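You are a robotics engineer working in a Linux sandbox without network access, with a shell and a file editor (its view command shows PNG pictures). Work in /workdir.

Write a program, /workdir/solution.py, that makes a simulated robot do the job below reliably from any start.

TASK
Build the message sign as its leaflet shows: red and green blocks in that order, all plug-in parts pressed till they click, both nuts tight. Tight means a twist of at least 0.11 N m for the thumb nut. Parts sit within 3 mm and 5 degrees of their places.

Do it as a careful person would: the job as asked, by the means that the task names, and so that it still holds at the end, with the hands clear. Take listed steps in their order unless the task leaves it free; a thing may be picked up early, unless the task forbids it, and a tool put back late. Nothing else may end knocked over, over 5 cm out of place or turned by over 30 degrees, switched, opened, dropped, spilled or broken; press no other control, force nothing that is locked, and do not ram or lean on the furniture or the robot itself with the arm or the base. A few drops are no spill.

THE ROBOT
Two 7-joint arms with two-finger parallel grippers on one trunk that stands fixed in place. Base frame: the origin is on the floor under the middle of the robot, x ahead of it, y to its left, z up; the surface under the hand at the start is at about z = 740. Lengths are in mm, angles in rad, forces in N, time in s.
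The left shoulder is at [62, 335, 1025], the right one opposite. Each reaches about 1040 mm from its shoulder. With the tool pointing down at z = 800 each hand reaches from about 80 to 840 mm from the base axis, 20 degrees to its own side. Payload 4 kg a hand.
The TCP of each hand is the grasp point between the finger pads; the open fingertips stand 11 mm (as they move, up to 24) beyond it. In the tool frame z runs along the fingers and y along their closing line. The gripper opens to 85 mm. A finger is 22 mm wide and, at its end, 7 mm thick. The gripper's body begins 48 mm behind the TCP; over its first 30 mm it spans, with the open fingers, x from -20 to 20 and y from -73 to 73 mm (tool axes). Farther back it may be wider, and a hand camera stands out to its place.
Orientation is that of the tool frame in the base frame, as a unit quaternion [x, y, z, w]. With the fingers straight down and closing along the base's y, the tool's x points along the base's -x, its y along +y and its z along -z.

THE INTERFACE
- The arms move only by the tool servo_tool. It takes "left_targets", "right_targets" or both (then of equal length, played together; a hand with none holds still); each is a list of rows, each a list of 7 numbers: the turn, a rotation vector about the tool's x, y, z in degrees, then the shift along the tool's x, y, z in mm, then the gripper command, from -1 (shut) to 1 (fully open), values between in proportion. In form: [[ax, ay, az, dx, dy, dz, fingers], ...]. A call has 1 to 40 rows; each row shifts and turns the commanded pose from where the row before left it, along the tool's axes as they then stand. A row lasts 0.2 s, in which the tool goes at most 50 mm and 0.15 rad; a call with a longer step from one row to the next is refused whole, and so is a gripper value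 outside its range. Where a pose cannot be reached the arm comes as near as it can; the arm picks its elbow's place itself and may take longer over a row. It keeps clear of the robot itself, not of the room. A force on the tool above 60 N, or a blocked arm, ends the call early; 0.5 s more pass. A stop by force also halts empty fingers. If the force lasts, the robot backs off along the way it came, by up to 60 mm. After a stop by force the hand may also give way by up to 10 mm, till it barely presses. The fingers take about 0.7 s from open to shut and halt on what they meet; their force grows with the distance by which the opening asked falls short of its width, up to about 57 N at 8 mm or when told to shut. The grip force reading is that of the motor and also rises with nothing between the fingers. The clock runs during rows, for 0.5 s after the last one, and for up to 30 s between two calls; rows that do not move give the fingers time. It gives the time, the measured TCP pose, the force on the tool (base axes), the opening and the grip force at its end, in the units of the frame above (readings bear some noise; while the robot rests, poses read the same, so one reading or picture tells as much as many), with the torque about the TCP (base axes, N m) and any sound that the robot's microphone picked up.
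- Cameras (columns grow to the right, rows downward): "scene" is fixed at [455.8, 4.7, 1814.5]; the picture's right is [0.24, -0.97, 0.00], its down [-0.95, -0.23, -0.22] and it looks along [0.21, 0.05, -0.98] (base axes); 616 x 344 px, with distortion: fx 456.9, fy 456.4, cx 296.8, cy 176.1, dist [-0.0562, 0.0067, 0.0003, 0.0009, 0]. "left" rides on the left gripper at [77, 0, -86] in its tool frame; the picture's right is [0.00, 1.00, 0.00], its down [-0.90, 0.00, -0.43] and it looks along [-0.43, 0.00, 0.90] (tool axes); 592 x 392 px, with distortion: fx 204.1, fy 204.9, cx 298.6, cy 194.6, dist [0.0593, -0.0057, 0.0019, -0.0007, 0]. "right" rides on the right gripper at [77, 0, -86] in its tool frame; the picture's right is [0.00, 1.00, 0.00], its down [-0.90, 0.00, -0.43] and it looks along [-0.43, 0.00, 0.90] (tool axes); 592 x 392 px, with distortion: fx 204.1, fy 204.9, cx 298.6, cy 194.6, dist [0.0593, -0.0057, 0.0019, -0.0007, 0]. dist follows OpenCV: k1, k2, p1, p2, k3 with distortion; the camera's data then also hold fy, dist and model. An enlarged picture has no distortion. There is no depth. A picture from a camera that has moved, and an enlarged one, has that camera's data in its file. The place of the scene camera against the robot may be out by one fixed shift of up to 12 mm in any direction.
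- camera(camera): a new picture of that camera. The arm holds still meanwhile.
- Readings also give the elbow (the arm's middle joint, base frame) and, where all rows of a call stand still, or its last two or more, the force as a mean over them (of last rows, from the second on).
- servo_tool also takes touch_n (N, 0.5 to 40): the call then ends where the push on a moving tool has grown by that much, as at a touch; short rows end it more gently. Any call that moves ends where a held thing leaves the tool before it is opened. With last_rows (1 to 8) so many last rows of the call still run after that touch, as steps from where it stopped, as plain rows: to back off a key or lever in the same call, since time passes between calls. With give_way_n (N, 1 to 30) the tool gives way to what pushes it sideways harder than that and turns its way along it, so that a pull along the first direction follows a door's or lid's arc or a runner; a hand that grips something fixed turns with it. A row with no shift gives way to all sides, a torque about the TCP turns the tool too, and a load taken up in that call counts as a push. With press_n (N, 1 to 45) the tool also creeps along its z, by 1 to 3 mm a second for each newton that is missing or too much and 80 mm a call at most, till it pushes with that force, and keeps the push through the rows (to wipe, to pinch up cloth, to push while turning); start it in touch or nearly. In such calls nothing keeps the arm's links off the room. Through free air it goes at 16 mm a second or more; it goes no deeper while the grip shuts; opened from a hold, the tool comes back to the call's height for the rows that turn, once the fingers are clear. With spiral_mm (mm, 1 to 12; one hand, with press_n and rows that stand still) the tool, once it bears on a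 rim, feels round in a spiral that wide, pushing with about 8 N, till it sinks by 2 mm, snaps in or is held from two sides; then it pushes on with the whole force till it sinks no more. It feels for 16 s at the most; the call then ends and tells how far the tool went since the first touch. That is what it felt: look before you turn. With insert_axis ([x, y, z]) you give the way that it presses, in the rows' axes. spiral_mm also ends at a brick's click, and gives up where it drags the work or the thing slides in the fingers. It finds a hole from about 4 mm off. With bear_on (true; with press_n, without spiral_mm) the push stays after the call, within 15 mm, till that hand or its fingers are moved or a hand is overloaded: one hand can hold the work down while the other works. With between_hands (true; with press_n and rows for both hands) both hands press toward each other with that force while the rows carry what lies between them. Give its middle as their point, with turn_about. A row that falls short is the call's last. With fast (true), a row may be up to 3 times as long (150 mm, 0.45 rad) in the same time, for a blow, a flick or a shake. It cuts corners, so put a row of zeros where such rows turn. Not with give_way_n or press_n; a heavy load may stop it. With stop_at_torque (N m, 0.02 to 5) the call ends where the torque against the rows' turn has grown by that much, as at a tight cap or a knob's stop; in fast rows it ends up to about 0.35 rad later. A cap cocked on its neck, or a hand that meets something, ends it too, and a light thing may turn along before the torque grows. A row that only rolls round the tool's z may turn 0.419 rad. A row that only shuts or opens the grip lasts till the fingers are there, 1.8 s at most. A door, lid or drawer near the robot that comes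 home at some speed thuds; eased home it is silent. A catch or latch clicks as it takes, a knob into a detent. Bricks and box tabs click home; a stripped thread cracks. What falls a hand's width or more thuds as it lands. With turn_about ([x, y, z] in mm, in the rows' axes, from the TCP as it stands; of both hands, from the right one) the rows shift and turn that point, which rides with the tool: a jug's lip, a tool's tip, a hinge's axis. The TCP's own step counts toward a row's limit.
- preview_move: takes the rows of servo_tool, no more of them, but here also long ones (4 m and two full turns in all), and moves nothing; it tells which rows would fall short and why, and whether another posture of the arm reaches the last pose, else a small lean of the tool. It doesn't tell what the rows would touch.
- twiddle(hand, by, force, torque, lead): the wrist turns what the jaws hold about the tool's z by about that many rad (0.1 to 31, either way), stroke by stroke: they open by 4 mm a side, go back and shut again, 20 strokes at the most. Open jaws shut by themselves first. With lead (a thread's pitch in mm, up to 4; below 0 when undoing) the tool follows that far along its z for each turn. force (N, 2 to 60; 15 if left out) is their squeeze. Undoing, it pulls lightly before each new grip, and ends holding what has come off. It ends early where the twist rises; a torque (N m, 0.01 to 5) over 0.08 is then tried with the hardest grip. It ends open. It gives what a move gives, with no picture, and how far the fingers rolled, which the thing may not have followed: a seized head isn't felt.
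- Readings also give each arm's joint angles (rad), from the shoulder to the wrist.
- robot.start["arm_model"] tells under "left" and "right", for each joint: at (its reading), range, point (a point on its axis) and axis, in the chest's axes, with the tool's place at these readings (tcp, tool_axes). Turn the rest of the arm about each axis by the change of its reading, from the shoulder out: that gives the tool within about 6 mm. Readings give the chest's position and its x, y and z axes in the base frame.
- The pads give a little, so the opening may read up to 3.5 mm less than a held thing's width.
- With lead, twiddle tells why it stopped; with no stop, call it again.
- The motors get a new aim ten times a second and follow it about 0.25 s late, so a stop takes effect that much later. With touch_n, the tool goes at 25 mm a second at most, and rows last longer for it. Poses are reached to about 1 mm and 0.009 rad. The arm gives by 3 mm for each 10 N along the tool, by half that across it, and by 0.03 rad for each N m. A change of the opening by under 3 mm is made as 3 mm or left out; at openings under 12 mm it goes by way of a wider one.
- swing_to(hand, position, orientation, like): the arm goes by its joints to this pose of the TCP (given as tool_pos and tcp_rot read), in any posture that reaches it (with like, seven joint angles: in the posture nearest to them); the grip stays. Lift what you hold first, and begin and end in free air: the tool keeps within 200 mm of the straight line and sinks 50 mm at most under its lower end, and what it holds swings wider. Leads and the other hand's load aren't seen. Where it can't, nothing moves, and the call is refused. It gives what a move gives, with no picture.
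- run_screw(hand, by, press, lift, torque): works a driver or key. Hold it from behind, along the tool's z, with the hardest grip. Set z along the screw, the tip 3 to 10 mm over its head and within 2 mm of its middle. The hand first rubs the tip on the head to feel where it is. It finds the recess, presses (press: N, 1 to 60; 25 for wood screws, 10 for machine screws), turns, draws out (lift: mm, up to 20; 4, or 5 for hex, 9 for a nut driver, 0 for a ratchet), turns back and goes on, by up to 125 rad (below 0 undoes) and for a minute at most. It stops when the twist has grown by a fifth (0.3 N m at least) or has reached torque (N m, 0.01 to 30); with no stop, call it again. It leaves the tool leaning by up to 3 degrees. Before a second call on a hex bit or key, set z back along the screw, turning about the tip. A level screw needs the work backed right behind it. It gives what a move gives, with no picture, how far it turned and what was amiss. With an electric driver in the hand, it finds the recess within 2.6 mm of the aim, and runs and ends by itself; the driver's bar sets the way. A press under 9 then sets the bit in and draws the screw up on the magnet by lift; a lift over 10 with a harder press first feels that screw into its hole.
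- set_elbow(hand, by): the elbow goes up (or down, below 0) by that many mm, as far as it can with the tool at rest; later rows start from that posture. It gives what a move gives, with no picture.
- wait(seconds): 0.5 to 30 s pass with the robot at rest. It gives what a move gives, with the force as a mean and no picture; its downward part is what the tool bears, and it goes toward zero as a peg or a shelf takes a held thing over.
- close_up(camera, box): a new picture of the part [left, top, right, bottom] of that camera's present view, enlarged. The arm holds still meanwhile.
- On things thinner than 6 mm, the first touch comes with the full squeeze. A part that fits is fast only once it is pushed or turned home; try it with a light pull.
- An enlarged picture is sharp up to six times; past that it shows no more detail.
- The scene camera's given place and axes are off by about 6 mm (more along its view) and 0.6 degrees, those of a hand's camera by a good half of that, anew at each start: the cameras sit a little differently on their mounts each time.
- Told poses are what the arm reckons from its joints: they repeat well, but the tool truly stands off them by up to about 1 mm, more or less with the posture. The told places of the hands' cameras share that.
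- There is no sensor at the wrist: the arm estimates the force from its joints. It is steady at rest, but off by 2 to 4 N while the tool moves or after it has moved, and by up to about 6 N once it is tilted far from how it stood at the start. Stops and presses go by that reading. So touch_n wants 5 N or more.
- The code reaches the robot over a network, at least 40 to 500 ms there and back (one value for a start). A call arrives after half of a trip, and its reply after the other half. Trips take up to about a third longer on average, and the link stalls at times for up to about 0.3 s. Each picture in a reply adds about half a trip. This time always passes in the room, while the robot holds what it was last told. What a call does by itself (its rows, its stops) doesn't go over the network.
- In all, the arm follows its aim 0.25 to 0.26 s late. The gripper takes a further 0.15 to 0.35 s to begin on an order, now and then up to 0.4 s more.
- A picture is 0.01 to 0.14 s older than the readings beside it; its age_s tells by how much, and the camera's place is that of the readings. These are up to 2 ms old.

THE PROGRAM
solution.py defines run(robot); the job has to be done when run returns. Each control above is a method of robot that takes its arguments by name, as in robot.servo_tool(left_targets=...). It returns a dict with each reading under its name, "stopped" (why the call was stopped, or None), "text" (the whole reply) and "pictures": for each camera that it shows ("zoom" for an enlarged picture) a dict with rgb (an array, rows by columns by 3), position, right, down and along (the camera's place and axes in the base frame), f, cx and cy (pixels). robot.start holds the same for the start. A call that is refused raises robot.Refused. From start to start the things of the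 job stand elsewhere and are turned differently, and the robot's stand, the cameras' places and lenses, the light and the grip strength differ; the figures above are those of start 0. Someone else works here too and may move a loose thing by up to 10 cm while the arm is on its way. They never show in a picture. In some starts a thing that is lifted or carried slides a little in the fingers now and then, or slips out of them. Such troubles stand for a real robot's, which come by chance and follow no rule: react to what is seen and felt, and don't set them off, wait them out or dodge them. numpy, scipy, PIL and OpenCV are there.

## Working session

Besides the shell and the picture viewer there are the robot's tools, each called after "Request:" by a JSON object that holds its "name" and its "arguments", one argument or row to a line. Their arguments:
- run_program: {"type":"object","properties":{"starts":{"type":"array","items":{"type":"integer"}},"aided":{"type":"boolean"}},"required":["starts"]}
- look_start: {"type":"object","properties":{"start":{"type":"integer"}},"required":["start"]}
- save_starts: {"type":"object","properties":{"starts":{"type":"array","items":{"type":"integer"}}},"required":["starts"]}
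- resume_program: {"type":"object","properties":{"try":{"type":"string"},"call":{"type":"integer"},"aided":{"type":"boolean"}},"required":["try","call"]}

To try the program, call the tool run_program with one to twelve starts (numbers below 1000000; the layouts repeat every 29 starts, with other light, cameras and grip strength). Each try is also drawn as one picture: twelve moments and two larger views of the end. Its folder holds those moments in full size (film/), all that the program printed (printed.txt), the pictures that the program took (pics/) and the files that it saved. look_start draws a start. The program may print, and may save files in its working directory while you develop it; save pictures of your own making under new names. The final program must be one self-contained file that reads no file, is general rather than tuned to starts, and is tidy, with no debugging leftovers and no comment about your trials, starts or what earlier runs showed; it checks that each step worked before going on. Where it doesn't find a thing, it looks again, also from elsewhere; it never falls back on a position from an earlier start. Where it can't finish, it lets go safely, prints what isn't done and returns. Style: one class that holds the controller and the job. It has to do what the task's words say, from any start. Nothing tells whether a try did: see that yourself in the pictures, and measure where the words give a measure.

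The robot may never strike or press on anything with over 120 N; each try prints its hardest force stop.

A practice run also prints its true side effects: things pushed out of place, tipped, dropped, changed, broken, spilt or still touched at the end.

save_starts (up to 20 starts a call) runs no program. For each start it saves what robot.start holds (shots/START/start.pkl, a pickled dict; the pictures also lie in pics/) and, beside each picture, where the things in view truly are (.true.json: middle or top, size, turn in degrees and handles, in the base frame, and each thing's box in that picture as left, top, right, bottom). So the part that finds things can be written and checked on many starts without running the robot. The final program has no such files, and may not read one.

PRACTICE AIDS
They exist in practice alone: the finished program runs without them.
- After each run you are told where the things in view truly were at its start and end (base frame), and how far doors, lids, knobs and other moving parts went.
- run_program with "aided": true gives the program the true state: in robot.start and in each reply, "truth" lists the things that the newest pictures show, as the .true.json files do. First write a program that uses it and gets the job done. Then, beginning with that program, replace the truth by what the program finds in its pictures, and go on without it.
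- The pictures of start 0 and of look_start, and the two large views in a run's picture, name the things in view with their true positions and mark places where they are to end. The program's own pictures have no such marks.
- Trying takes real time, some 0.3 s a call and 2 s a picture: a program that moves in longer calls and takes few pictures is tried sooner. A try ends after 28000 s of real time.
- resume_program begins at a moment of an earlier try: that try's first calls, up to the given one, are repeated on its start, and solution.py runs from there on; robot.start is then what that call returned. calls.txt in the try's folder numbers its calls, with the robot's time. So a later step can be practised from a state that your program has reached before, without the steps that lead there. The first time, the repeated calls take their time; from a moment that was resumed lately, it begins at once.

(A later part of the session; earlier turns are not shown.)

```bash
cd /workdir && ls && wc -l p*_*.py && cat build.sh && ls runs/032_start33 && tail -n 120 runs/032_start33/log.txt | cut -c1-220
```

```text
__pycache__
build.sh
core.py
dev.py
ed.py
ex1.py
ex10.py
ex2.py
ex3.py
ex4.py
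ex5.py
ex6.py
ex7.py
ex8.py
ex9.py
lib.py
lib2.py
mont.py
off.py
p1_geom.py
p2_vision.py
p2b_survey.py
p3_arm.py
p4_plan.py
p5_see.py
p6_job.py
pic.py
pics
rep.sh
runs
shots
solution.py
st.py
start0
tmp
truth.py
vv.py
  117 p1_geom.py
  261 p2_vision.py
  166 p2b_survey.py
  196 p3_arm.py
  127 p4_plan.py
  237 p5_see.py
  326 p6_job.py
 1430 total
#!/bin/bash
# build.sh [state.pkl [steps]]
cat p1_geom.py p2_vision.py p2b_survey.py p3_arm.py p4_plan.py p5_see.py p6_job.py > solution.py
if [ -n "$1" ]; then echo "RESUME='$(base64 -w0 $1)';STEPS=${2:-99} #DBG" >> solution.py; fi
python3 -m py_compile solution.py
calls.txt
film
film.png
log.txt
pics
printed.txt
solution.py
state_106.pkl
state_138.pkl
state_167.pkl
state_193.pkl
state_223.pkl
state_278.pkl
state_332.pkl
state_356.pkl
state_383.pkl
state_408.pkl
state_447.pkl
state_501.pkl
state_536.pkl
state_62.pkl
state_82.pkl
  tw [648.1  49.1 809.4] [-0.1, 1.9, -1.7] ['strokes: 6']
  tw [648.9  49.3 808.6] [0.0, 1.8, -1.8] ['strokes: 4', 'stopped: the twist at the wrist rose to the torque asked for']
  CHECK nut 0.88 [ 0.04  0.91 -0.89] [ 0.07  0.07 -0.  ]
== step nut -158 t 1076 call 536
  locate nut 0.83 0.81 [ 669.2 -485.5  739.9] 0.0
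  locate nut 0.84 0.73 [ 669.1 -485.7  739.9] 0.0
pick nut right 10.0 0 [-0.   0.2 -0.5] None
  taken 0.81 [ 1.03  0.19 -0.03] [-0.01  0.01 -0.  ]
  held 0.63 [-0.01  0.08 -0.08] [-0.02  0.01  0.  ] [0.63, 0.61, 0.0, 0.0]
  sign 0.34 [ 650.36 -109.17  739.99] 90.3 [0.22 1.03 0.3 ]
SHORT right stopped in row 6 (right hand): the held thing left the tool; the commanded pose is now the measured one [  8.65 -14.44  -8.94] 2.7497155995649494 240.99916867685903 ['heard: thud', 'stopped in row 6 (right ha
  locate surround 0.34 0.36 [648.2 -98.4 748. ] 89.71
  sign 0.66 [648.32 -98.39 740.01] 89.67 [1.73 0.2  0.3 ]
Looking again: the thumb nut slipped.
stock [('rest', 524, 106, 93), ('rest', 795, -362, 99), ('rest', 803, 104, 98), ('nut', 542, -172, 0), ('holder', 690, -421, 0)]
  locate nut 0.85 0.92 [ 541.8 -172.   739.9] 0.0
  locate nut 0.81 0.91 [ 542.3 -172.4  740. ] 0.0
pick nut right 10.0 0 [ 0.2 -0.3 -0. ] None
  taken 0.84 [ 0.98  0.05 -0.02] [0. 0. 0.]
  held 0.76 [-0.01  0.06 -0.12] [-0.02  0.01 -0.  ] [0.76, 0.75, 0.0, 0.0]
  sign 0.45 [648.13 -98.37 740.  ] 89.61 [1.99 0.29 0.27]
  locate surround 0.35 0.34 [ 648.4 -102.4  748. ] 89.71
  sign 0.66 [ 648.37 -102.4   740.01] 89.66 [2.   0.18 0.29]
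  held 0.74 [-0.01  0.03 -0.13] [-0.01  0.01 -0.  ] [0.74, 0.7, 0.0, 0.0]
  sign 0.45 [ 648.31 -102.4   739.99] 89.62 [2.   0.28 0.27]
  locate surround 0.35 0.34 [ 648.5 -101.3  748. ] 89.7
  sign 0.66 [ 648.54 -101.34  740.02] 89.68 [2.   0.19 0.3 ]
  held 0.72 [-0.01  0.04 -0.13] [-0.01  0.01 -0.  ] [0.72, 0.68, 0.0, 0.0]
  sign 0.45 [ 648.28 -101.34  739.99] 89.63 [2.   0.28 0.27]
  locate surround 0.34 0.34 [ 649.  -102.4  748. ] 89.73
  sign 0.65 [ 649.04 -102.36  740.02] 89.67 [1.96 0.2  0.3 ]
  held 0.67 [-0.01  0.07 -0.  ] [-0.02  0.01 -0.  ] [0.67, 0.63, 0.0, 0.0]
  sign 0.46 [ 648.17 -102.35  740.  ] 89.63 [2.   0.29 0.27]
  locate surround 0.34 0.34 [ 648.5 -102.3  748. ] 89.71
  sign 0.65 [ 648.55 -102.29  740.01] 89.7 [1.78 0.2  0.3 ]
  held 0.56 [ 0.03  0.06 -2.54] [-0.01  0.05 -0.  ] [0.56, 0.57, 0.59, 0.0]
  sign 0.46 [ 648.34 -102.29  740.  ] 89.62 [2.   0.29 0.27]
  locate surround 0.35 0.34 [ 648.7 -102.3  748. ] 89.69
  sign 0.66 [ 648.69 -102.29  740.02] 89.65 [2.   0.18 0.3 ]
  held 0.6 [ 0.03  0.07 -2.59] [-0.02  0.05 -0.  ] [0.6, 0.58, 0.61, 0.0]
  sign 0.46 [ 648.36 -102.29  739.96] 89.62 [2.   0.3  0.27]
  locate surround 0.35 0.34 [ 648.3 -101.3  748. ] 89.68
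  sign 0.66 [ 648.35 -101.26  740.02] 89.64 [2.  0.2 0.3]
Looking again: the thumb nut does not go in.
stock [('rest', 524, 106, 93), ('rest', 795, -362, 99), ('rest', 803, 104, 98), ('nut', 542, -174, 0), ('holder', 690, -421, 0)]
  locate nut 0.83 0.92 [ 540.8 -172.4  739.9] 0.0
  locate nut 0.82 0.95 [ 541.6 -172.9  740. ] 0.0
pick nut right 10.0 0 [ 0.1 -0.1  0.2] None
  taken 0.79 [ 0.81  0.1  -0.02] [-0.01  0.   -0.  ]
  held 0.67 [-0.    0.06 -0.09] [-0.02  0.01 -0.  ] [0.67, 0.62, 0.0, 0.0]
  sign 0.45 [ 648.31 -101.26  739.99] 89.6 [2.   0.29 0.27]
  locate surround 0.35 0.35 [ 648.6 -100.1  748. ] 89.71
  sign 0.66 [ 648.67 -100.17  740.01] 89.67 [1.77 0.19 0.3 ]
  held 0.71 [-0.01  0.04 -0.1 ] [-0.01  0.01 -0.  ] [0.71, 0.62, 0.0, 0.0]
  sign 0.46 [ 648.2  -100.16  740.  ] 89.6 [2.   0.29 0.27]
  locate surround 0.35 0.35 [ 648.5 -100.1  748. ] 89.69
  sign 0.66 [ 648.6  -100.05  740.01] 89.64 [2.   0.19 0.3 ]
  held 0.71 [-0.01  0.02 -0.07] [-0.01  0.01 -0.  ] [0.71, 0.62, 0.0, 0.0]
  sign 0.46 [ 648.44 -100.05  739.99] 89.62 [2.   0.28 0.27]
  locate surround 0.35 0.35 [ 648.4 -102.   748. ] 89.69
  sign 0.66 [ 648.47 -102.02  740.02] 89.67 [2.   0.21 0.3 ]
  held 0.62 [-0.    0.07 -0.11] [-0.02  0.01 -0.  ] [0.62, 0.62, 0.0, 0.0]
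  sign 0.46 [ 648.25 -102.02  739.99] 89.62 [2.   0.28 0.27]
  locate surround 0.34 0.36 [648.4 -99.8 748. ] 89.72
  sign 0.65 [648.37 -99.79 740.02] 89.69 [2.  0.2 0.3]
  held 0.67 [-0.01  0.04 -0.01] [-0.01  0.01 -0.  ] [0.67, 0.62, 0.0, 0.0]
  sign 0.45 [648.39 -99.79 739.96] 89.61 [2.   0.29 0.27]
  locate surround 0.35 0.35 [ 648.6 -101.7  748. ] 89.7
  sign 0.66 [ 648.61 -101.7   740.01] 89.66 [2.   0.19 0.3 ]
  held 0.62 [-0.01  0.05 -0.09] [-0.01  0.01 -0.  ] [0.62, 0.65, 0.0, 0.0]
  sign 0.46 [ 648.16 -101.7   739.98] 89.63 [2.   0.29 0.27]
  locate surround 0.35 0.34 [ 648.7 -101.7  748. ] 89.7
  sign 0.66 [ 648.77 -101.68  740.02] 89.65 [2.   0.19 0.3 ]
Looking again: the thumb nut does not go in.
stock [('rest', 524, 106, 93), ('rest', 795, -362, 99), ('rest', 803, 104, 98), ('nut', 540, -174, 0), ('holder', 690, -421, 0)]
  locate nut 0.83 0.89 [ 539.8 -173.3  739.9] 0.0
  locate nut 0.81 0.92 [ 540.3 -173.5  740. ] 0.0
pick nut right 10.0 0 [ 0.1  0.6 -0.2] None
  taken 0.79 [ 1.2   0.1  -0.02] [-0.  0. -0.]
  held 0.58 [-0.    0.02 -0.14] [-0.01  0.01 -0.  ] [0.58, 0.58, 0.0, 0.0]
  sign 0.46 [ 648.32 -101.68  740.  ] 89.61 [2.   0.29 0.27]
  locate surround 0.34 0.34 [ 648.3 -102.7  748. ] 89.69
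  sign 0.66 [ 648.38 -102.7   740.02] 89.66 [1.95 0.2  0.3 ]
  held 0.58 [-0.    0.03 -0.13] [-0.01  0.01 -0.  ] [0.58, 0.56, 0.0, 0.0]
  sign 0.45 [ 648.46 -102.71  739.99] 89.6 [2.   0.29 0.27]
  locate surround 0.35 0.34 [ 648.5 -100.6  748. ] 89.72
  sign 0.65 [ 648.58 -100.62  740.02] 89.68 [2.  0.2 0.3]
  held 0.65 [-0.01  0.06 -0.14] [-0.02  0.01 -0.  ] [0.65, 0.65, 0.0, 0.0]
  sign 0.46 [ 648.2  -100.62  739.98] 89.61 [2.   0.29 0.27]
  locate surround 0.35 0.35 [ 648.4 -101.6  748. ] 89.72
  sign 0.66 [ 648.43 -101.56  740.01] 89.68 [2.  0.2 0.3]
  held 0.56 [-0.    0.06 -0.14] [-0.02  0.01 -0.  ] [0.56, 0.56, 0.0, 0.0]
  sign 0.46 [ 648.5  -101.56  740.01] 89.61 [2.   0.29 0.27]
  locate surround 0.35 0.34 [ 648.4 -101.5  748. ] 89.71
  sign 0.65 [ 648.38 -101.55  740.02] 89.65 [1.99 0.19 0.3 ]
SHORT right stopped in row 4 (right hand): the held thing left the tool; the commanded pose is now the measured one [ 0.14  0.2  -2.88] 0.24404436750565678 231.19401389356955 ['heard: thud', 'stopped in row 4 (right hand
Looking again: the thumb nut slipped.
stock [('rest', 524, 106, 93), ('rest', 795, -362, 99), ('rest', 803, 104, 98), ('nut', 532, -102, 0), ('holder', 690, -421, 0)]
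  locate nut 0.83 0.91 [ 531.6 -101.8  739.9] 0.0
  locate nut 0.83 0.88 [ 531.9 -101.8  739.9] 0.0
pick nut right 10.0 0 [ 0.4  0.1 -0. ] None
  taken 0.79 [ 1.05  0.16 -0.02] [-0.01  0.01 -0.  ]
  held 0.67 [-0.01  0.04 -0.04] [-0.01  0.01 -0.  ] [0.67, 0.67, 0.0, 0.0]
  sign 0.46 [ 648.14 -101.55  740.02] 89.62 [2.   0.29 0.27]
  locate surround 0.34 0.34 [ 648.8 -100.5  748. ] 89.68
  sign 0.66 [ 648.85 -100.47  740.01] 89.64 [1.56 0.19 0.3 ]
  held 0.73 [-0.01  0.05 -0.01] [-0.01  0.01 -0.  ] [0.73, 0.73, 0.0, 0.0]
  sign 0.45 [ 648.35 -100.47  739.98] 89.61 [2.   0.29 0.27]
  locate surround 0.34 0.34 [ 648.8 -102.3  748. ] 89.68
  sign 0.66 [ 648.82 -102.36  740.01] 89.63 [1.9  0.19 0.3 ]
  held 0.75 [-0.01  0.06  0.  ] [-0.01  0.01 -0.  ] [0.75, 0.71, 0.0, 0.0]
  sign 0.46 [ 648.19 -102.36  740.  ] 89.6 [2.   0.29 0.27]
  locate surround 0.35 0.34 [ 648.7 -101.3  748. ] 89.7
  sign 0.66 [ 648.72 -101.36  740.02] 89.67 [1.71 0.22 0.3 ]
  held 0.71 [-0.01  0.06 -0.02] [-0.02  0.01 -0.  ] [0.71, 0.67, 0.0, 0.0]
  sign 0.45 [ 648.3  -101.36  739.99] 89.62 [2.   0.29 0.27]
  locate surround 0.35 0.34 [ 648.6 -101.3  748. ] 89.7
  sign 0.67 [ 648.61 -101.3   740.02] 89.65 [2.   0.19 0.3 ]
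SHORT right stopped in row 5 (right hand): the held thing left the tool; the commanded pose is now the measured one [-26.92  42.91  31.27] 7.868069432065827 154.82196382741142 ['heard: thud', 'stopped in row 5 (right han
Stopped: the thumb nut slipped. Not done: thumb nut.
```

```bash
cd /workdir && cat p3_arm.py p6_job.py
```

```text
TOPS = {kind: tops(kind) for kind in PARTS}
SWEEP = {"plate": [((0, 0, 20), (172, 29, 20))], "rest": [((0, 0, 10), (110, 36, 10)), ((0, 0, 17), (172, 29, 3))]}
OUTLINES = {"card": PARTS["card"], "holder": PARTS["holder"], **{kind: dict(PARTS[kind], edges=edges_in(mix, outline(0, 0, 14, 37, 37, steps=(1, 1))))
                                      for kind, mix in (("red", (1, -1, 0)), ("green", (-1, 1, -1)))}}
NAMES = {"plate": "back plate", "board": "driver board", "red": "red block", "green": "green block", "buzzer": "buzzer",
         "card": "controller card", "surround": "surround", "window": "window", "bezel": "bezel", "nut": "thumb nut",
         "holder": "buzzer holder"}
SHOWS = 0.45
PITCH, THREAD, TWIST = 0.8, 5.1, 0.18
Grasp = namedtuple("Grasp", "merit hand yaw tool width opening")


class Trouble(Exception):
    """A step did not work."""


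class Thing:
    def __init__(self, kind, pose):
        self.kind, self.pose = kind, pose


class Job:
    def __init__(self, robot):
        self.robot = robot
        self.now = robot.start
        self.aim = {hand: self.measured(hand) for hand in HANDS}
        self.fingers = {hand: 1.0 for hand in HANDS}
        self.heard, self.touched = "", set()
        self.things, self.built, self.held, self.hold = [], [], {}, {}
        self.plate = self.sign = self.unknown = self.taken = self.grasp = self.borrowed = self.pulled_for = None
        self.doubtful, self.pulled, self.surveys, self.gap = [], {}, 0, 0.0
        self.lens, self.mount, self.fix, self.shoulder, self.roll_sign = {}, {}, {}, {}, {}
        for hand in HANDS:
            picture = robot.start["pictures"][hand]
            self.lens[hand] = {key: picture.get(key) for key in ("f", "fy", "cx", "cy", "dist")}
            self.lens[hand]["size"] = picture["rgb"].shape[1::-1]
            self.mount[hand] = np.linalg.inv(self.aim[hand]) @ told_pose(picture)
            self.fix[hand] = np.eye(4)
            arm = robot.start["arm_model"][hand]
            shoulder, elbow, wrist = np.array(arm["point"])[[1, 3, 5]]
            self.shoulder[hand] = shoulder + robot.start["chest position"]
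            self.roll_sign[hand] = np.sign(np.dot(arm["axis"][6], arm["tcp"] - wrist))
            self.arm_length = np.linalg.norm(elbow - shoulder) + np.linalg.norm(wrist - elbow)
            self.hand_length = np.linalg.norm(arm["tcp"] - wrist)

    def measured(self, hand):
        return frame(self.now[hand + "_tool_pos"], Rotation.from_quat(self.now[hand + "_tcp_rot"]).as_matrix())

    def to_wrist(self, hand, pose):
        return pose[:3, 3] - self.hand_length * pose[:3, 2] - self.shoulder[hand]

    def bearing(self, hand, pose):
        x, y, _ = self.to_wrist(hand, pose)
        return np.degrees(np.arctan2(y, x))

    def winding(self, hand, pose):
        return wrap(180 + self.bearing(hand, pose) - yaw_and_lean(pose)[0])

    def slack(self, hand, pose):
        return self.arm_length - np.linalg.norm(self.to_wrist(hand, pose))

    def reaches(self, hand, pose, margin=12.0):
        return self.slack(hand, pose) >= margin and abs(self.winding(hand, pose)) <= 155

    def rows_to(self, hand, start, goal, step, roll=None):
        (yaw0, lean0), (yaw1, lean1) = yaw_and_lean(start), yaw_and_lean(goal)
        swing = wrap(yaw1 - yaw0)
        if roll is not None:
            swing += 360 * np.round((roll - swing) / 360)
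        shift = goal[:3, 3] - start[:3, 3]
        count = int(max(np.linalg.norm(shift) / step, (abs(swing) + np.linalg.norm(lean1 - lean0)) / 8.0)) + 1
        rows, last = [], start
        for share in np.arange(1, count + 1) / count:
            pose = tool_pose(start[:3, 3] + share * shift, yaw0 + share * swing, lean0 + share * (lean1 - lean0))
            change = np.linalg.inv(last) @ pose
            spin, slide = np.round(turn_of(change[:3, :3]), 1), np.round(change[:3, 3], 1)
            rows.append([*spin.tolist(), *slide.tolist(), self.fingers[hand]])
            last = last @ frame(slide, turn(spin))
        return rows, last

    def move(self, hand, *goals, step=45.0, rest=0, **options):
        """Takes the tool through the goals, with the wrist rolling the way that it has room for."""
        rows, last, still = [], self.aim[hand], [[0, 0, 0, 0, 0, 0, self.fingers[hand]]]
        wound = np.degrees(self.now[hand + "_joint angles"][6]) * self.roll_sign[hand]
        for goal in goals:
            roll = None
            if abs(wrap(yaw_and_lean(goal)[0] - yaw_and_lean(last)[0])) > 12 or distance(goal, last) > 150:
                roll = wound - self.winding(hand, goal) + self.bearing(hand, goal) - self.bearing(hand, last)
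                wound = self.winding(hand, goal)
            more, last = self.rows_to(hand, last, goal, step, roll)
            rows += (still if rows else []) + more
        rows += still * rest
        start, self.heard = self.aim[hand], ""
        for first in range(0, len(rows), 40):
            self.now = self.robot.servo_tool(**{hand + "_targets": rows[first:first + 40]}, **options)
            self.heard += self.now["text"]
            if self.now["stopped"]:
                break
        if not (options or self.now["stopped"]) and distance(last, self.measured(hand)) > 2.5:
            self.now = self.robot.servo_tool(**{hand + "_targets": still * 5})
            self.heard += self.now["text"]
        actual, stopped = self.measured(hand), self.now["stopped"] or ""
        arrived = not stopped and distance(last, actual) < 4 and angle(last, actual) < 1.5
        if not arrived or "press_n" in options:
            self.touched.update(HANDS)
        if not arrived and not options: print('SHORT', hand, stopped, (actual-last)[:3,3], angle(last, actual), self.slack(hand,last), notes(self.heard)) #DBG
        if "row's line" in stopped or "press_n" in options and "now the measured one" not in self.heard:
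            way = last[:3, 3] - start[:3, 3] if stopped else last[:3, 2]
            self.aim[hand] = shifted(last, way * (way @ (actual - last)[:3, 3]) / (way @ way))
        else:
            self.aim[hand] = last if arrived else actual
        return arrived

    def raised(self, hand, pose, height):
        """The pose lifted to a height and, where the arm is too short for that, drawn in toward the shoulder."""
        pose = shifted(pose, UP * max(0.0, height - pose[2, 3]))
        x, y, z = self.to_wrist(hand, pose)
        room = np.sqrt((self.arm_length - 6) ** 2 - z ** 2)
        return shifted(pose, np.array([x, y, 0]) * min(0.0, room / np.hypot(x, y) - 1))

    def swing(self, hand, goal, like):
        """Goes to a pose by the joints. That also renews the arm's own aim, which creeps after every touch."""
        try:
            self.now = self.robot.swing_to(hand=hand, position=goal[:3, 3].tolist(), like=list(like),
                                           orientation=Rotation.from_matrix(goal[:3, :3]).as_quat().tolist())
        except self.robot.Refused as why:
            print('refused',why) #DBG
            return
        self.aim[hand] = self.measured(hand) if self.now["stopped"] else goal

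    def travel(self, hand, goal, opening=None):
        """Goes to a pose over the top of everything on the table, once the other hand is out of the way."""
        self.park(HANDS[hand == "left"])
        self.rise(hand, CRUISE)
        if opening:
            self.fingers[hand] = opening / 42.5 - 1
        above = self.raised(hand, goal, CRUISE)
        self.move(hand, above)
        if hand in self.touched:
            self.swing(hand, above, self.now[hand + "_joint angles"])
            self.touched.remove(hand)
        if distance(self.aim[hand], goal) > 1:
            self.move(hand, goal)

    def rise(self, hand, height):
        if self.aim[hand][2, 3] < height - 5:
            self.move(hand, self.raised(hand, self.aim[hand], height))

    def park(self, hand):
        side = 1 if hand == "left" else -1
        spot = tool_pose((430, side * 520, 1000), -side * 90)
        if distance(self.aim[hand], spot) > 10:
            self.rise(hand, CRUISE + 40)
            self.move(hand, spot)
            self.swing(hand, spot, (-0.45, 0.3, 0, 1.6, 0, 1.2, -1.1))

    def settle(self, hand, goal, shift=0.6, tilt=0.35):
        """Moves exactly to a pose. The joints stick on very short ways, so a miss is mended by a new approach."""
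        self.move(hand, goal, step=20)
        for side in (1, -1, 1):
            actual = self.measured(hand)
            if np.linalg.norm(actual[:2, 3] - goal[:2, 3]) < shift and angle(actual, goal) < tilt:
                break
            print('   settle',(actual[:3,3]-goal[:3,3]).round(2),turn_of(actual[:3,:3]@goal[:3,:3].T).round(2)) #DBG
            self.move(hand, shifted(goal @ frame((0, 0, 0), turn((side, side, 2 * side))), (-6, 6 * side, 14)))
            self.move(hand, goal, step=20)

    def grip(self, hand, opening):
        self.fingers[hand] = float(np.clip(opening / 42.5 - 1, -1, 1))
        self.now = self.robot.servo_tool(**{hand + "_targets": [[0, 0, 0, 0, 0, 0, self.fingers[hand]]]})
        return self.now[hand + "_finger_gap"]

    def shoot(self, hand, points=None, box=None):
        """A picture from a hand's camera, enlarged to these points, with its true place and the hand's outline."""
        size = np.array([0, 0, *self.lens[hand]["size"]])
        box = size if box is None else np.tile(size[2:], 2) * box
        if points is not None:
            eye = self.measured(hand) @ self.mount[hand] @ self.fix[hand]
            pixels = project(dict(self.lens[hand], pose=eye), points)
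            box = np.clip([*pixels.min(0), *pixels.max(0)], [0, 0, 40, 40], [*(size[2:] - 40), *size[2:]])
        picture = self.robot.close_up(camera=hand, box=[int(round(side)) for side in box])["pictures"]["zoom"]
        told = told_pose(picture)
        tool = told @ np.linalg.inv(self.mount[hand])
        boxes = [(tool @ frame(middle), np.add(half, 1.0))
                 for middle, half in hand_boxes(np.clip(self.now[hand + "_finger_gap"], 0, 85))[:-1]]
        return dict(picture, told=told, pose=told @ self.fix[hand], tool=tool, boxes=boxes)

    def viewpoint(self, hand, point, span, yaw, tilt, lean=(0, 0)):
        """The tool's pose that has a point this far from the camera and this far off the tool's axis."""
        pose = tool_pose((0, 0, 0), yaw, lean)
        sight = pose[:3, :3] @ turn((0, -tilt, 0)) @ UP
        return shifted(pose, np.asarray(point, float) - span * sight - (pose @ self.mount[hand])[:3, 3])

    def outward(self, hand, point):
        x, y = np.asarray(point)[:2] - self.shoulder[hand][:2]
        return np.degrees(np.arctan2(y, x))

    def pick(self, thing, grasp):
        """Takes a part up, after a last look at it from the hand."""
        kind, hand, tool = thing.kind, grasp.hand, spin(grasp.yaw) @ grasp.tool
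        hover = thing.pose @ tool @ frame((0, 0, -130 if is_long(kind) else -65))
        self.travel(hand, self.raised(hand, hover, 0), grasp.opening)
        pose, shows = locate(kind, self.shoot(hand, apply(thing.pose, corners(kind, 20))), thing.pose, 8, 3)
        if shows < SHOWS:
            raise Trouble(f"the {NAMES[kind]} is no longer there")
        thing.pose, goal = pose, pose @ tool
        self.move(hand, self.raised(hand, goal, goal[2, 3] + 22))
        self.move(hand, goal, step=5, touch_n=10)
        actual = np.linalg.inv(pose @ spin(grasp.yaw)) @ self.measured(hand)
        print('pick',kind,hand,round(grasp.merit,1),round(lean_of(tool)),(actual-grasp.tool)[:3,3].round(1),self.now['stopped']) #DBG
        if distance(actual, grasp.tool) > 3 or not -4.5 < self.grip(hand, 0) - grasp.width < 2:
            self.let_go(hand, grasp.opening)
            raise Trouble(f"the fingers missed the {NAMES[kind]}")
        self.things.remove(thing)
        self.held[hand], self.grasp, self.gap = thing, grasp, self.now[hand + "_finger_gap"]
        self.hold[hand] = np.linalg.inv(frame(actual[:3, 3] * (1, 0, 1), grasp.tool[:3, :3]))
        self.note_hold(hand)
        self.move(hand, self.raised(hand, goal, goal[2, 3] + 22), step=12)

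    def carry(self, hand, pose):
        """Takes the held part to a pose, and makes sure that it is still held."""
        self.travel(hand, pose @ np.linalg.inv(self.hold[hand]))
        if abs(self.now[hand + "_finger_gap"] - self.gap) > 3:
            raise Trouble(f"the {NAMES[self.held[hand].kind]} slipped")

    def let_go(self, hand, opening):
        self.grip(hand, opening)
        self.held.pop(hand, None)
        self.rise(hand, self.aim[hand][2, 3] + 30)

    def put_down(self, place):
        """Sets the held part on the table, with its gripped sides as in the place given."""
        hand = self.grasp.hand
        thing = self.held[hand]
        self.carry(hand, shifted(place, 22 * UP))
        self.move(hand, shifted(place, -6 * UP) @ np.linalg.inv(self.hold[hand]), step=3, touch_n=5)
        self.move(hand, shifted(self.aim[hand], UP))
        thing.pose = place @ spin(-self.grasp.yaw)
        self.things.append(thing)
        self.let_go(hand, self.gap + 10)

    def shift(self, thing, suits):
        """Sets a small part down at a place that suits."""
        self.inspect(thing)
        plan = self.plan_shift(thing, suits)
        if not plan:
            raise Trouble(f"the {NAMES[thing.kind]} cannot be taken where it lies")
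        grasp, place = plan
        self.pick(thing, grasp)
        if thing.kind == "holder":
            self.borrowed = self.borrowed or (grasp, thing.pose)
        self.put_down(place)

    def with_room(self, planner, *without):
        """The planner's plan, for which small parts are moved out of its way if there is none without that."""
        small = [thing for thing in self.things if thing.kind in SMALL and (thing.kind != "holder" or self.built)]
        plan = planner(self.cloud(*without))
        if not plan:
            plan = planner(self.cloud(*without, *small))
            if not plan:
                raise Trouble("there is no room to work")

            def room(kind, pose):
                return min([clearance(apply(pose, TOPS[kind]), *step) for step in plan[-1]], default=30)

            for thing in small:
                if room(thing.kind, thing.pose) < 8:
                    self.shift(thing, lambda pose, _: room(thing.kind, pose) > 25)
        return plan

    def drag(self, rest, hand, tool, path):
        """Slides a rest over the table through some poses by the end of a rail."""
        self.travel(hand, rest.pose @ tool @ frame((0, 0, -110)), 24)
        view = self.shoot(hand, apply(rest.pose, corners("rest", 25)))
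        view["boxes"] += [body(thing.kind, thing.pose) for thing in self.things if PARTS[thing.kind]["lies"]]
        pose, shows = locate("rest", view, rest.pose, 14, 6)
        if shows < 0.3:
            raise Trouble("the rest is no longer there")
        rest.pose = pose
        self.move(hand, pose @ tool @ frame((0, 0, -25)))
        arrived = self.move(hand, pose @ tool, step=4, touch_n=8)
        print('drag',hand,arrived,(self.measured(hand)-pose@tool)[:3,3].round(1)) #DBG
        gripped = distance(self.measured(hand), pose @ tool) < 3 and 5 < self.grip(hand, 0) < 13
        if gripped:
            self.move(hand, *(corner @ tool for corner in path), step=4, touch_n=15)
            print('   ',self.now['stopped'],self.now[hand+'_finger_gap'],self.now[hand+'_ft_force']) #DBG
            moved = self.measured(hand) @ np.linalg.inv(tool)
            rest.pose = level(*moved[:2, 3], TABLE, yaw_of(moved))
        self.grip(hand, 24)
        self.move(hand, self.aim[hand] @ frame((0, 0, -30)))
        if not gripped:
            raise Trouble("the fingers missed the rest")

    def pull_nearer(self, thing):
        rest, self.pulled_for = self.nearest("rest", thing.pose, self.things), thing.kind
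        if not rest:
            raise Trouble(f"the {NAMES[thing.kind]} is out of reach")
        hand, tool, path, _ = self.with_room(lambda cloud: self.plan_pull(thing, rest, cloud), thing, rest)
        self.pulled.setdefault(rest, (hand, tool, path[1::-1]))
        on_rest = np.linalg.inv(rest.pose) @ thing.pose
        self.drag(rest, hand, tool, path[1:])
        thing.pose = rest.pose @ on_rest

    def tidy(self):
        """Brings back a rest that was pulled nearer, and the holder if it was in the way of that."""
        for rest, (hand, tool, path) in list(self.pulled.items()):
            if distance(rest.pose, path[-1]) > 25 or self.borrowed:
                self.drag(rest, hand, tool, path)
            del self.pulled[rest]
        if self.borrowed:
            (grasp, home), holder = self.borrowed, self.choose("holder")
            self.inspect(holder)
            holder.pose = level(*holder.pose[:3, 3], yaw_of(home) + wrap(yaw_of(holder.pose) - yaw_of(home), 90))
            self.pick(holder, grasp)
            self.put_down(home @ spin(grasp.yaw))
            self.borrowed = None

    def choose(self, kind, rank=lambda thing: 0):
        thing = max((thing for thing in self.things if thing.kind == kind), key=rank, default=None)
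        if not thing:
            raise Trouble(f"no {NAMES[kind]} is in sight")
        return thing

    def fetch(self, kind, x):
        """Takes up a part for a seat, having brought it nearer if need be. Returns the hand and the part's turn."""

        def plan(thing):
            return self.plan_direct(kind, thing.pose, x, self.cloud(thing))

        def rank(thing):
            return (plan(thing) or [0])[0] - abs(thing.pose[1, 3] - self.seat(kind, x)[1, 3]) / 100

        for _ in range(4):
            thing = self.choose(kind, rank)
            if is_long(kind) or plan(thing):
                self.inspect(thing)
            if plan(thing):
                _, grasp, turned = plan(thing)
                self.pick(thing, grasp)
                return grasp.hand, turned
            if is_long(kind):
                self.pull_nearer(thing)
            else:
                self.shift(thing, lambda pose, cloud: self.plan_direct(kind, pose, x, cloud))
        raise Trouble(f"the {NAMES[kind]} cannot be brought within reach")

    def lower(self, hand, x, turned, aside):
        """Lines the held part up over its seat and lowers it; a small part that stops on the rim feels its way in.
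        Tells whether it has entered."""
        kind = self.held[hand].kind
        clear, entered = PARTS[kind]["clear"], PARTS[kind]["entered"]
        hover = (-20, 0, 42) if kind != "nut" else (-30, 0, 25)
        if is_long(kind):
            hover = (0, 78 * np.sign(np.sin(np.radians(yaw_of(self.sign) + turned))), clear + 10)
        self.carry(hand, self.seat(kind, x, turned) @ frame(hover))
        if not self.sight(hand, x):
            self.find_sign(hand)
            return False
        home = self.seat(kind, x) @ level(*aside, 0, turned) @ np.linalg.inv(self.hold[hand])
        self.move(hand, shifted(home, (clear + 14) * UP))
        self.settle(hand, shifted(home, clear * UP))
        self.move(hand, shifted(home, (entered - 2.5 if is_long(kind) else -1) * UP), step=3, touch_n=6)
        for spirals_left in (0,) if is_long(kind) else (2, 1, 0):
            print('lower',kind,hand,(self.measured(hand)-home)[:3,3].round(2),bool(self.now['stopped']),'snap' in self.heard, self.now['stopped'] if spirals_left<2 and not is_long(kind) else '') #DBG
            if (self.measured(hand) - home)[2, 3] < entered or "snap" in self.heard:
                return True
            if spirals_left:
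                self.move(hand, rest=3, press_n=8, spiral_mm=2.5)
        return False

    def lay_plate(self):
        self.inspect(self.choose("plate"))
        grasp, place, _ = self.with_room(self.plan_plate, self.plate)
        if grasp:
            self.pick(self.plate, grasp)
            self.put_down(place @ spin(grasp.yaw))
            self.inspect(self.plate)
        self.things.remove(self.plate)
        self.sign = self.plate.pose

    def press_home(self, hand):
        """Presses the held part harder and harder till it clicks, then eases off. Tells whether it clicked."""
        clicked = "snap" in self.heard
        for force in (20, 32, 45, None, None, None, None):
            if clicked or not force and self.now["stopped"]:
                break
            if force:
                self.move(hand, rest=6, press_n=force)
            else:
                self.move(hand, shifted(self.aim[hand], -2.5 * UP), rest=3)
            clicked = "snap" in self.heard
            print('  press',force,clicked,self.now[hand+'_ft_force'][2],end=';') #DBG
        self.move(hand, rest=6, press_n=2)
        return clicked or "snap" in self.heard

    def start_thread(self, hand, x):
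        """Gives the held nut its first turn under a light push, and tells whether the thread took it.
        If not, the nut is turned back, free to be lifted."""
        nut, tool = self.aim[hand] @ self.hold[hand], np.linalg.inv(self.hold[hand])
        arc = [nut @ spin(-yaw) @ tool for yaw in range(0, 151, 30)]
        self.move(hand, *arc[1:], press_n=5)
        height = (self.measured(hand) @ self.hold[hand] - self.seat("nut", x))[2, 3]
        print('  thread',round(height,2),self.now[hand+'_ft_force'],notes(self.heard)) #DBG
        if height < THREAD:
            return True
        self.move(hand, *arc[-2::-1])
        return False

    def tighten(self, hand):
        """Turns the held nut down till the twist has risen to a safe margin above tight. Tells whether it has."""
        for _ in range(5):
            self.now = self.robot.twiddle(hand=hand, by=31, lead=PITCH, torque=TWIST)
            self.aim[hand] = self.measured(hand)
            self.touched.update(HANDS)
            print('  tw',self.measured(hand)[:3,3],self.now[hand+'_ft_force'],notes(self.now['text'])[1:]) #DBG
            if "nothing" in self.now["text"] or "torque asked for" in self.now["text"]:
                break
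        return "torque asked for" in self.now["text"]

    def install(self, kind, x):
        """Fits a part: a long one over the studs, a nut on its stud, and any other into the board."""
        hand, turned = self.fetch(kind, x)
        away = np.array((-0.3 * (kind in ("red", "green")), 0))
        for aside in away + ((0, 0), (0, 0), (0.7, 0), (-0.7, 0), (0, 0.7), (0, -0.7)):
            if self.lower(hand, x, turned, aside):
                if is_long(kind) or (self.start_thread(hand, x) if kind == "nut" else self.press_home(hand)):
                    break
            self.move(hand, shifted(self.aim[hand], 15 * UP), step=4)
        else:
            raise Trouble(f"the {NAMES[kind]} does not go in")
        if kind == "nut" and not self.tighten(hand):
            raise Trouble("the thumb nut does not get tight")
        self.let_go(hand, PARTS[kind]["width"] + 10)
        if kind == "nut" or is_long(kind):
            self.check(hand, kind, x)

    def recover(self, wanted):
        """Empties the hands and looks over the table again."""
        for hand in list(self.held):
            if abs(self.now[hand + "_finger_gap"] - self.gap) > 8:
                self.let_go(hand, 85)
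                continue
            self.put_down(self.held[hand].pose @ spin(self.grasp.yaw))
        if wanted:
            self.take_stock(self.scan(), wanted)

    def prepare(self):
        """Surveys the table, reads the leaflet and calibrates both cameras. Returns the steps of the build."""
        for hand in ("right", "left"):
            self.park(hand)
        views = self.scan()
        order = self.read_leaflet(self.take_stock(views, [*NAMES]))
        print("Blocks from left to right:", ", ".join(order))
        steps = [("plate", 0), ("board", 0), *zip(order, SLOTS), ("buzzer", END_SLOT), ("card", -END_SLOT),
                 ("surround", 0), ("window", 0), ("bezel", 0), ("nut", STUD), ("nut", -STUD)]
        wanted = [kind for kind, _ in steps]
        self.take_stock(views, wanted)
        for hand in ("right", "left"):
            blocks = [thing for thing in self.things if thing.kind in ("red", "green")]
            blocks.sort(key=lambda block: -len(self.calibration_poses(hand, block)) + abs(self.slack(hand, block.pose @ grasp_of("red")) - 170) / 500)
            if not any(self.calibrate(hand, block) for block in blocks[:4]):
                raise Trouble(f"the {hand} camera could not be calibrated")
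        self.take_stock(views, wanted)
        return steps

    def step(self, kind, x):
        if kind == "plate":
            self.lay_plate()
        else:
            if self.pulled_for != kind:
                self.tidy()
            self.install(kind, x)
        self.built.append((kind, x))

    def run(self):
        left = []
        try:
            left = self.prepare()
            while left:
                self.snapshot(left) #DBG
                for attempt in range(5):
                    try:
                        self.step(*left[0])
                        break
                    except Trouble as trouble:
                        if attempt == 4:
                            raise
                        print(f"Looking again: {trouble}.")
                        self.recover([kind for kind, _ in left])
                left.pop(0)
            print("The sign is built.")
        except Trouble as trouble:
            print(f"Stopped: {trouble}. Not done: {', '.join(NAMES[kind] for kind, _ in left) or 'the whole sign'}.")
            self.recover([])
        for hand in HANDS:
            self.park(hand)

    def snapshot(self, left): #DBG
        import pickle; print('== step',left[0][0],round(left[0][1]),'t',round(self.now['clock']),'call',self.robot.count) #DBG
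        pickle.dump(({k:v for k,v in self.__dict__.items() if k not in('prepare','borrowed','grasp','robot','now','things','plate','pulled','held')},[(t.kind,t.pose,self.pulled.get(t)) for t in self.things],self.plate.pose,left),open(f'state_{self.robot.count}.pkl','wb')) #DBG


import builtins #DBG
def print(*a,**k): #DBG
    with open('log.txt','a') as f: builtins.print(*a,**k,file=f) #DBG
    if str(a[0]).startswith(('Looking','Stopped','The sign','SHORT','refused')): builtins.print(*a,**k) #DBG
class Counted: #DBG
    def __init__(s,r): s.r=r; s.count=0 #DBG
    def __getattr__(s,k): #DBG
        v=getattr(s.r,k) #DBG
        if k in('start','Refused'): return v #DBG
        def f(**a): s.count+=1; return v(**a) #DBG
        return f #DBG
def run(robot):
    np.set_printoptions(suppress=True,precision=2,linewidth=170); robot=Counted(robot) #DBG
    if RESUME: return resume(robot) #DBG
    Job(robot).run()
RESUME=None #DBG
def resume(robot): #DBG
    import pickle,base64; d,things,plate,left=pickle.loads(base64.b64decode(RESUME)); j=Job.__new__(Job); j.__dict__.update(d); j.robot=robot; j.now=robot.start; j.held={}; j.pulled={}; j.borrowed=None; j.pulled_for=None #DBG
    j.things=[Thing(k,p) for k,p,_ in things]; j.pulled={t:q[2] for t,q in zip(j.things,things) if q[2]}; j.plate=next((t for t in j.things if t.kind=='plate'),Thing('plate',plate)) #DBG
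    j.prepare=lambda: left[:STEPS]; j.run() #DBG
```

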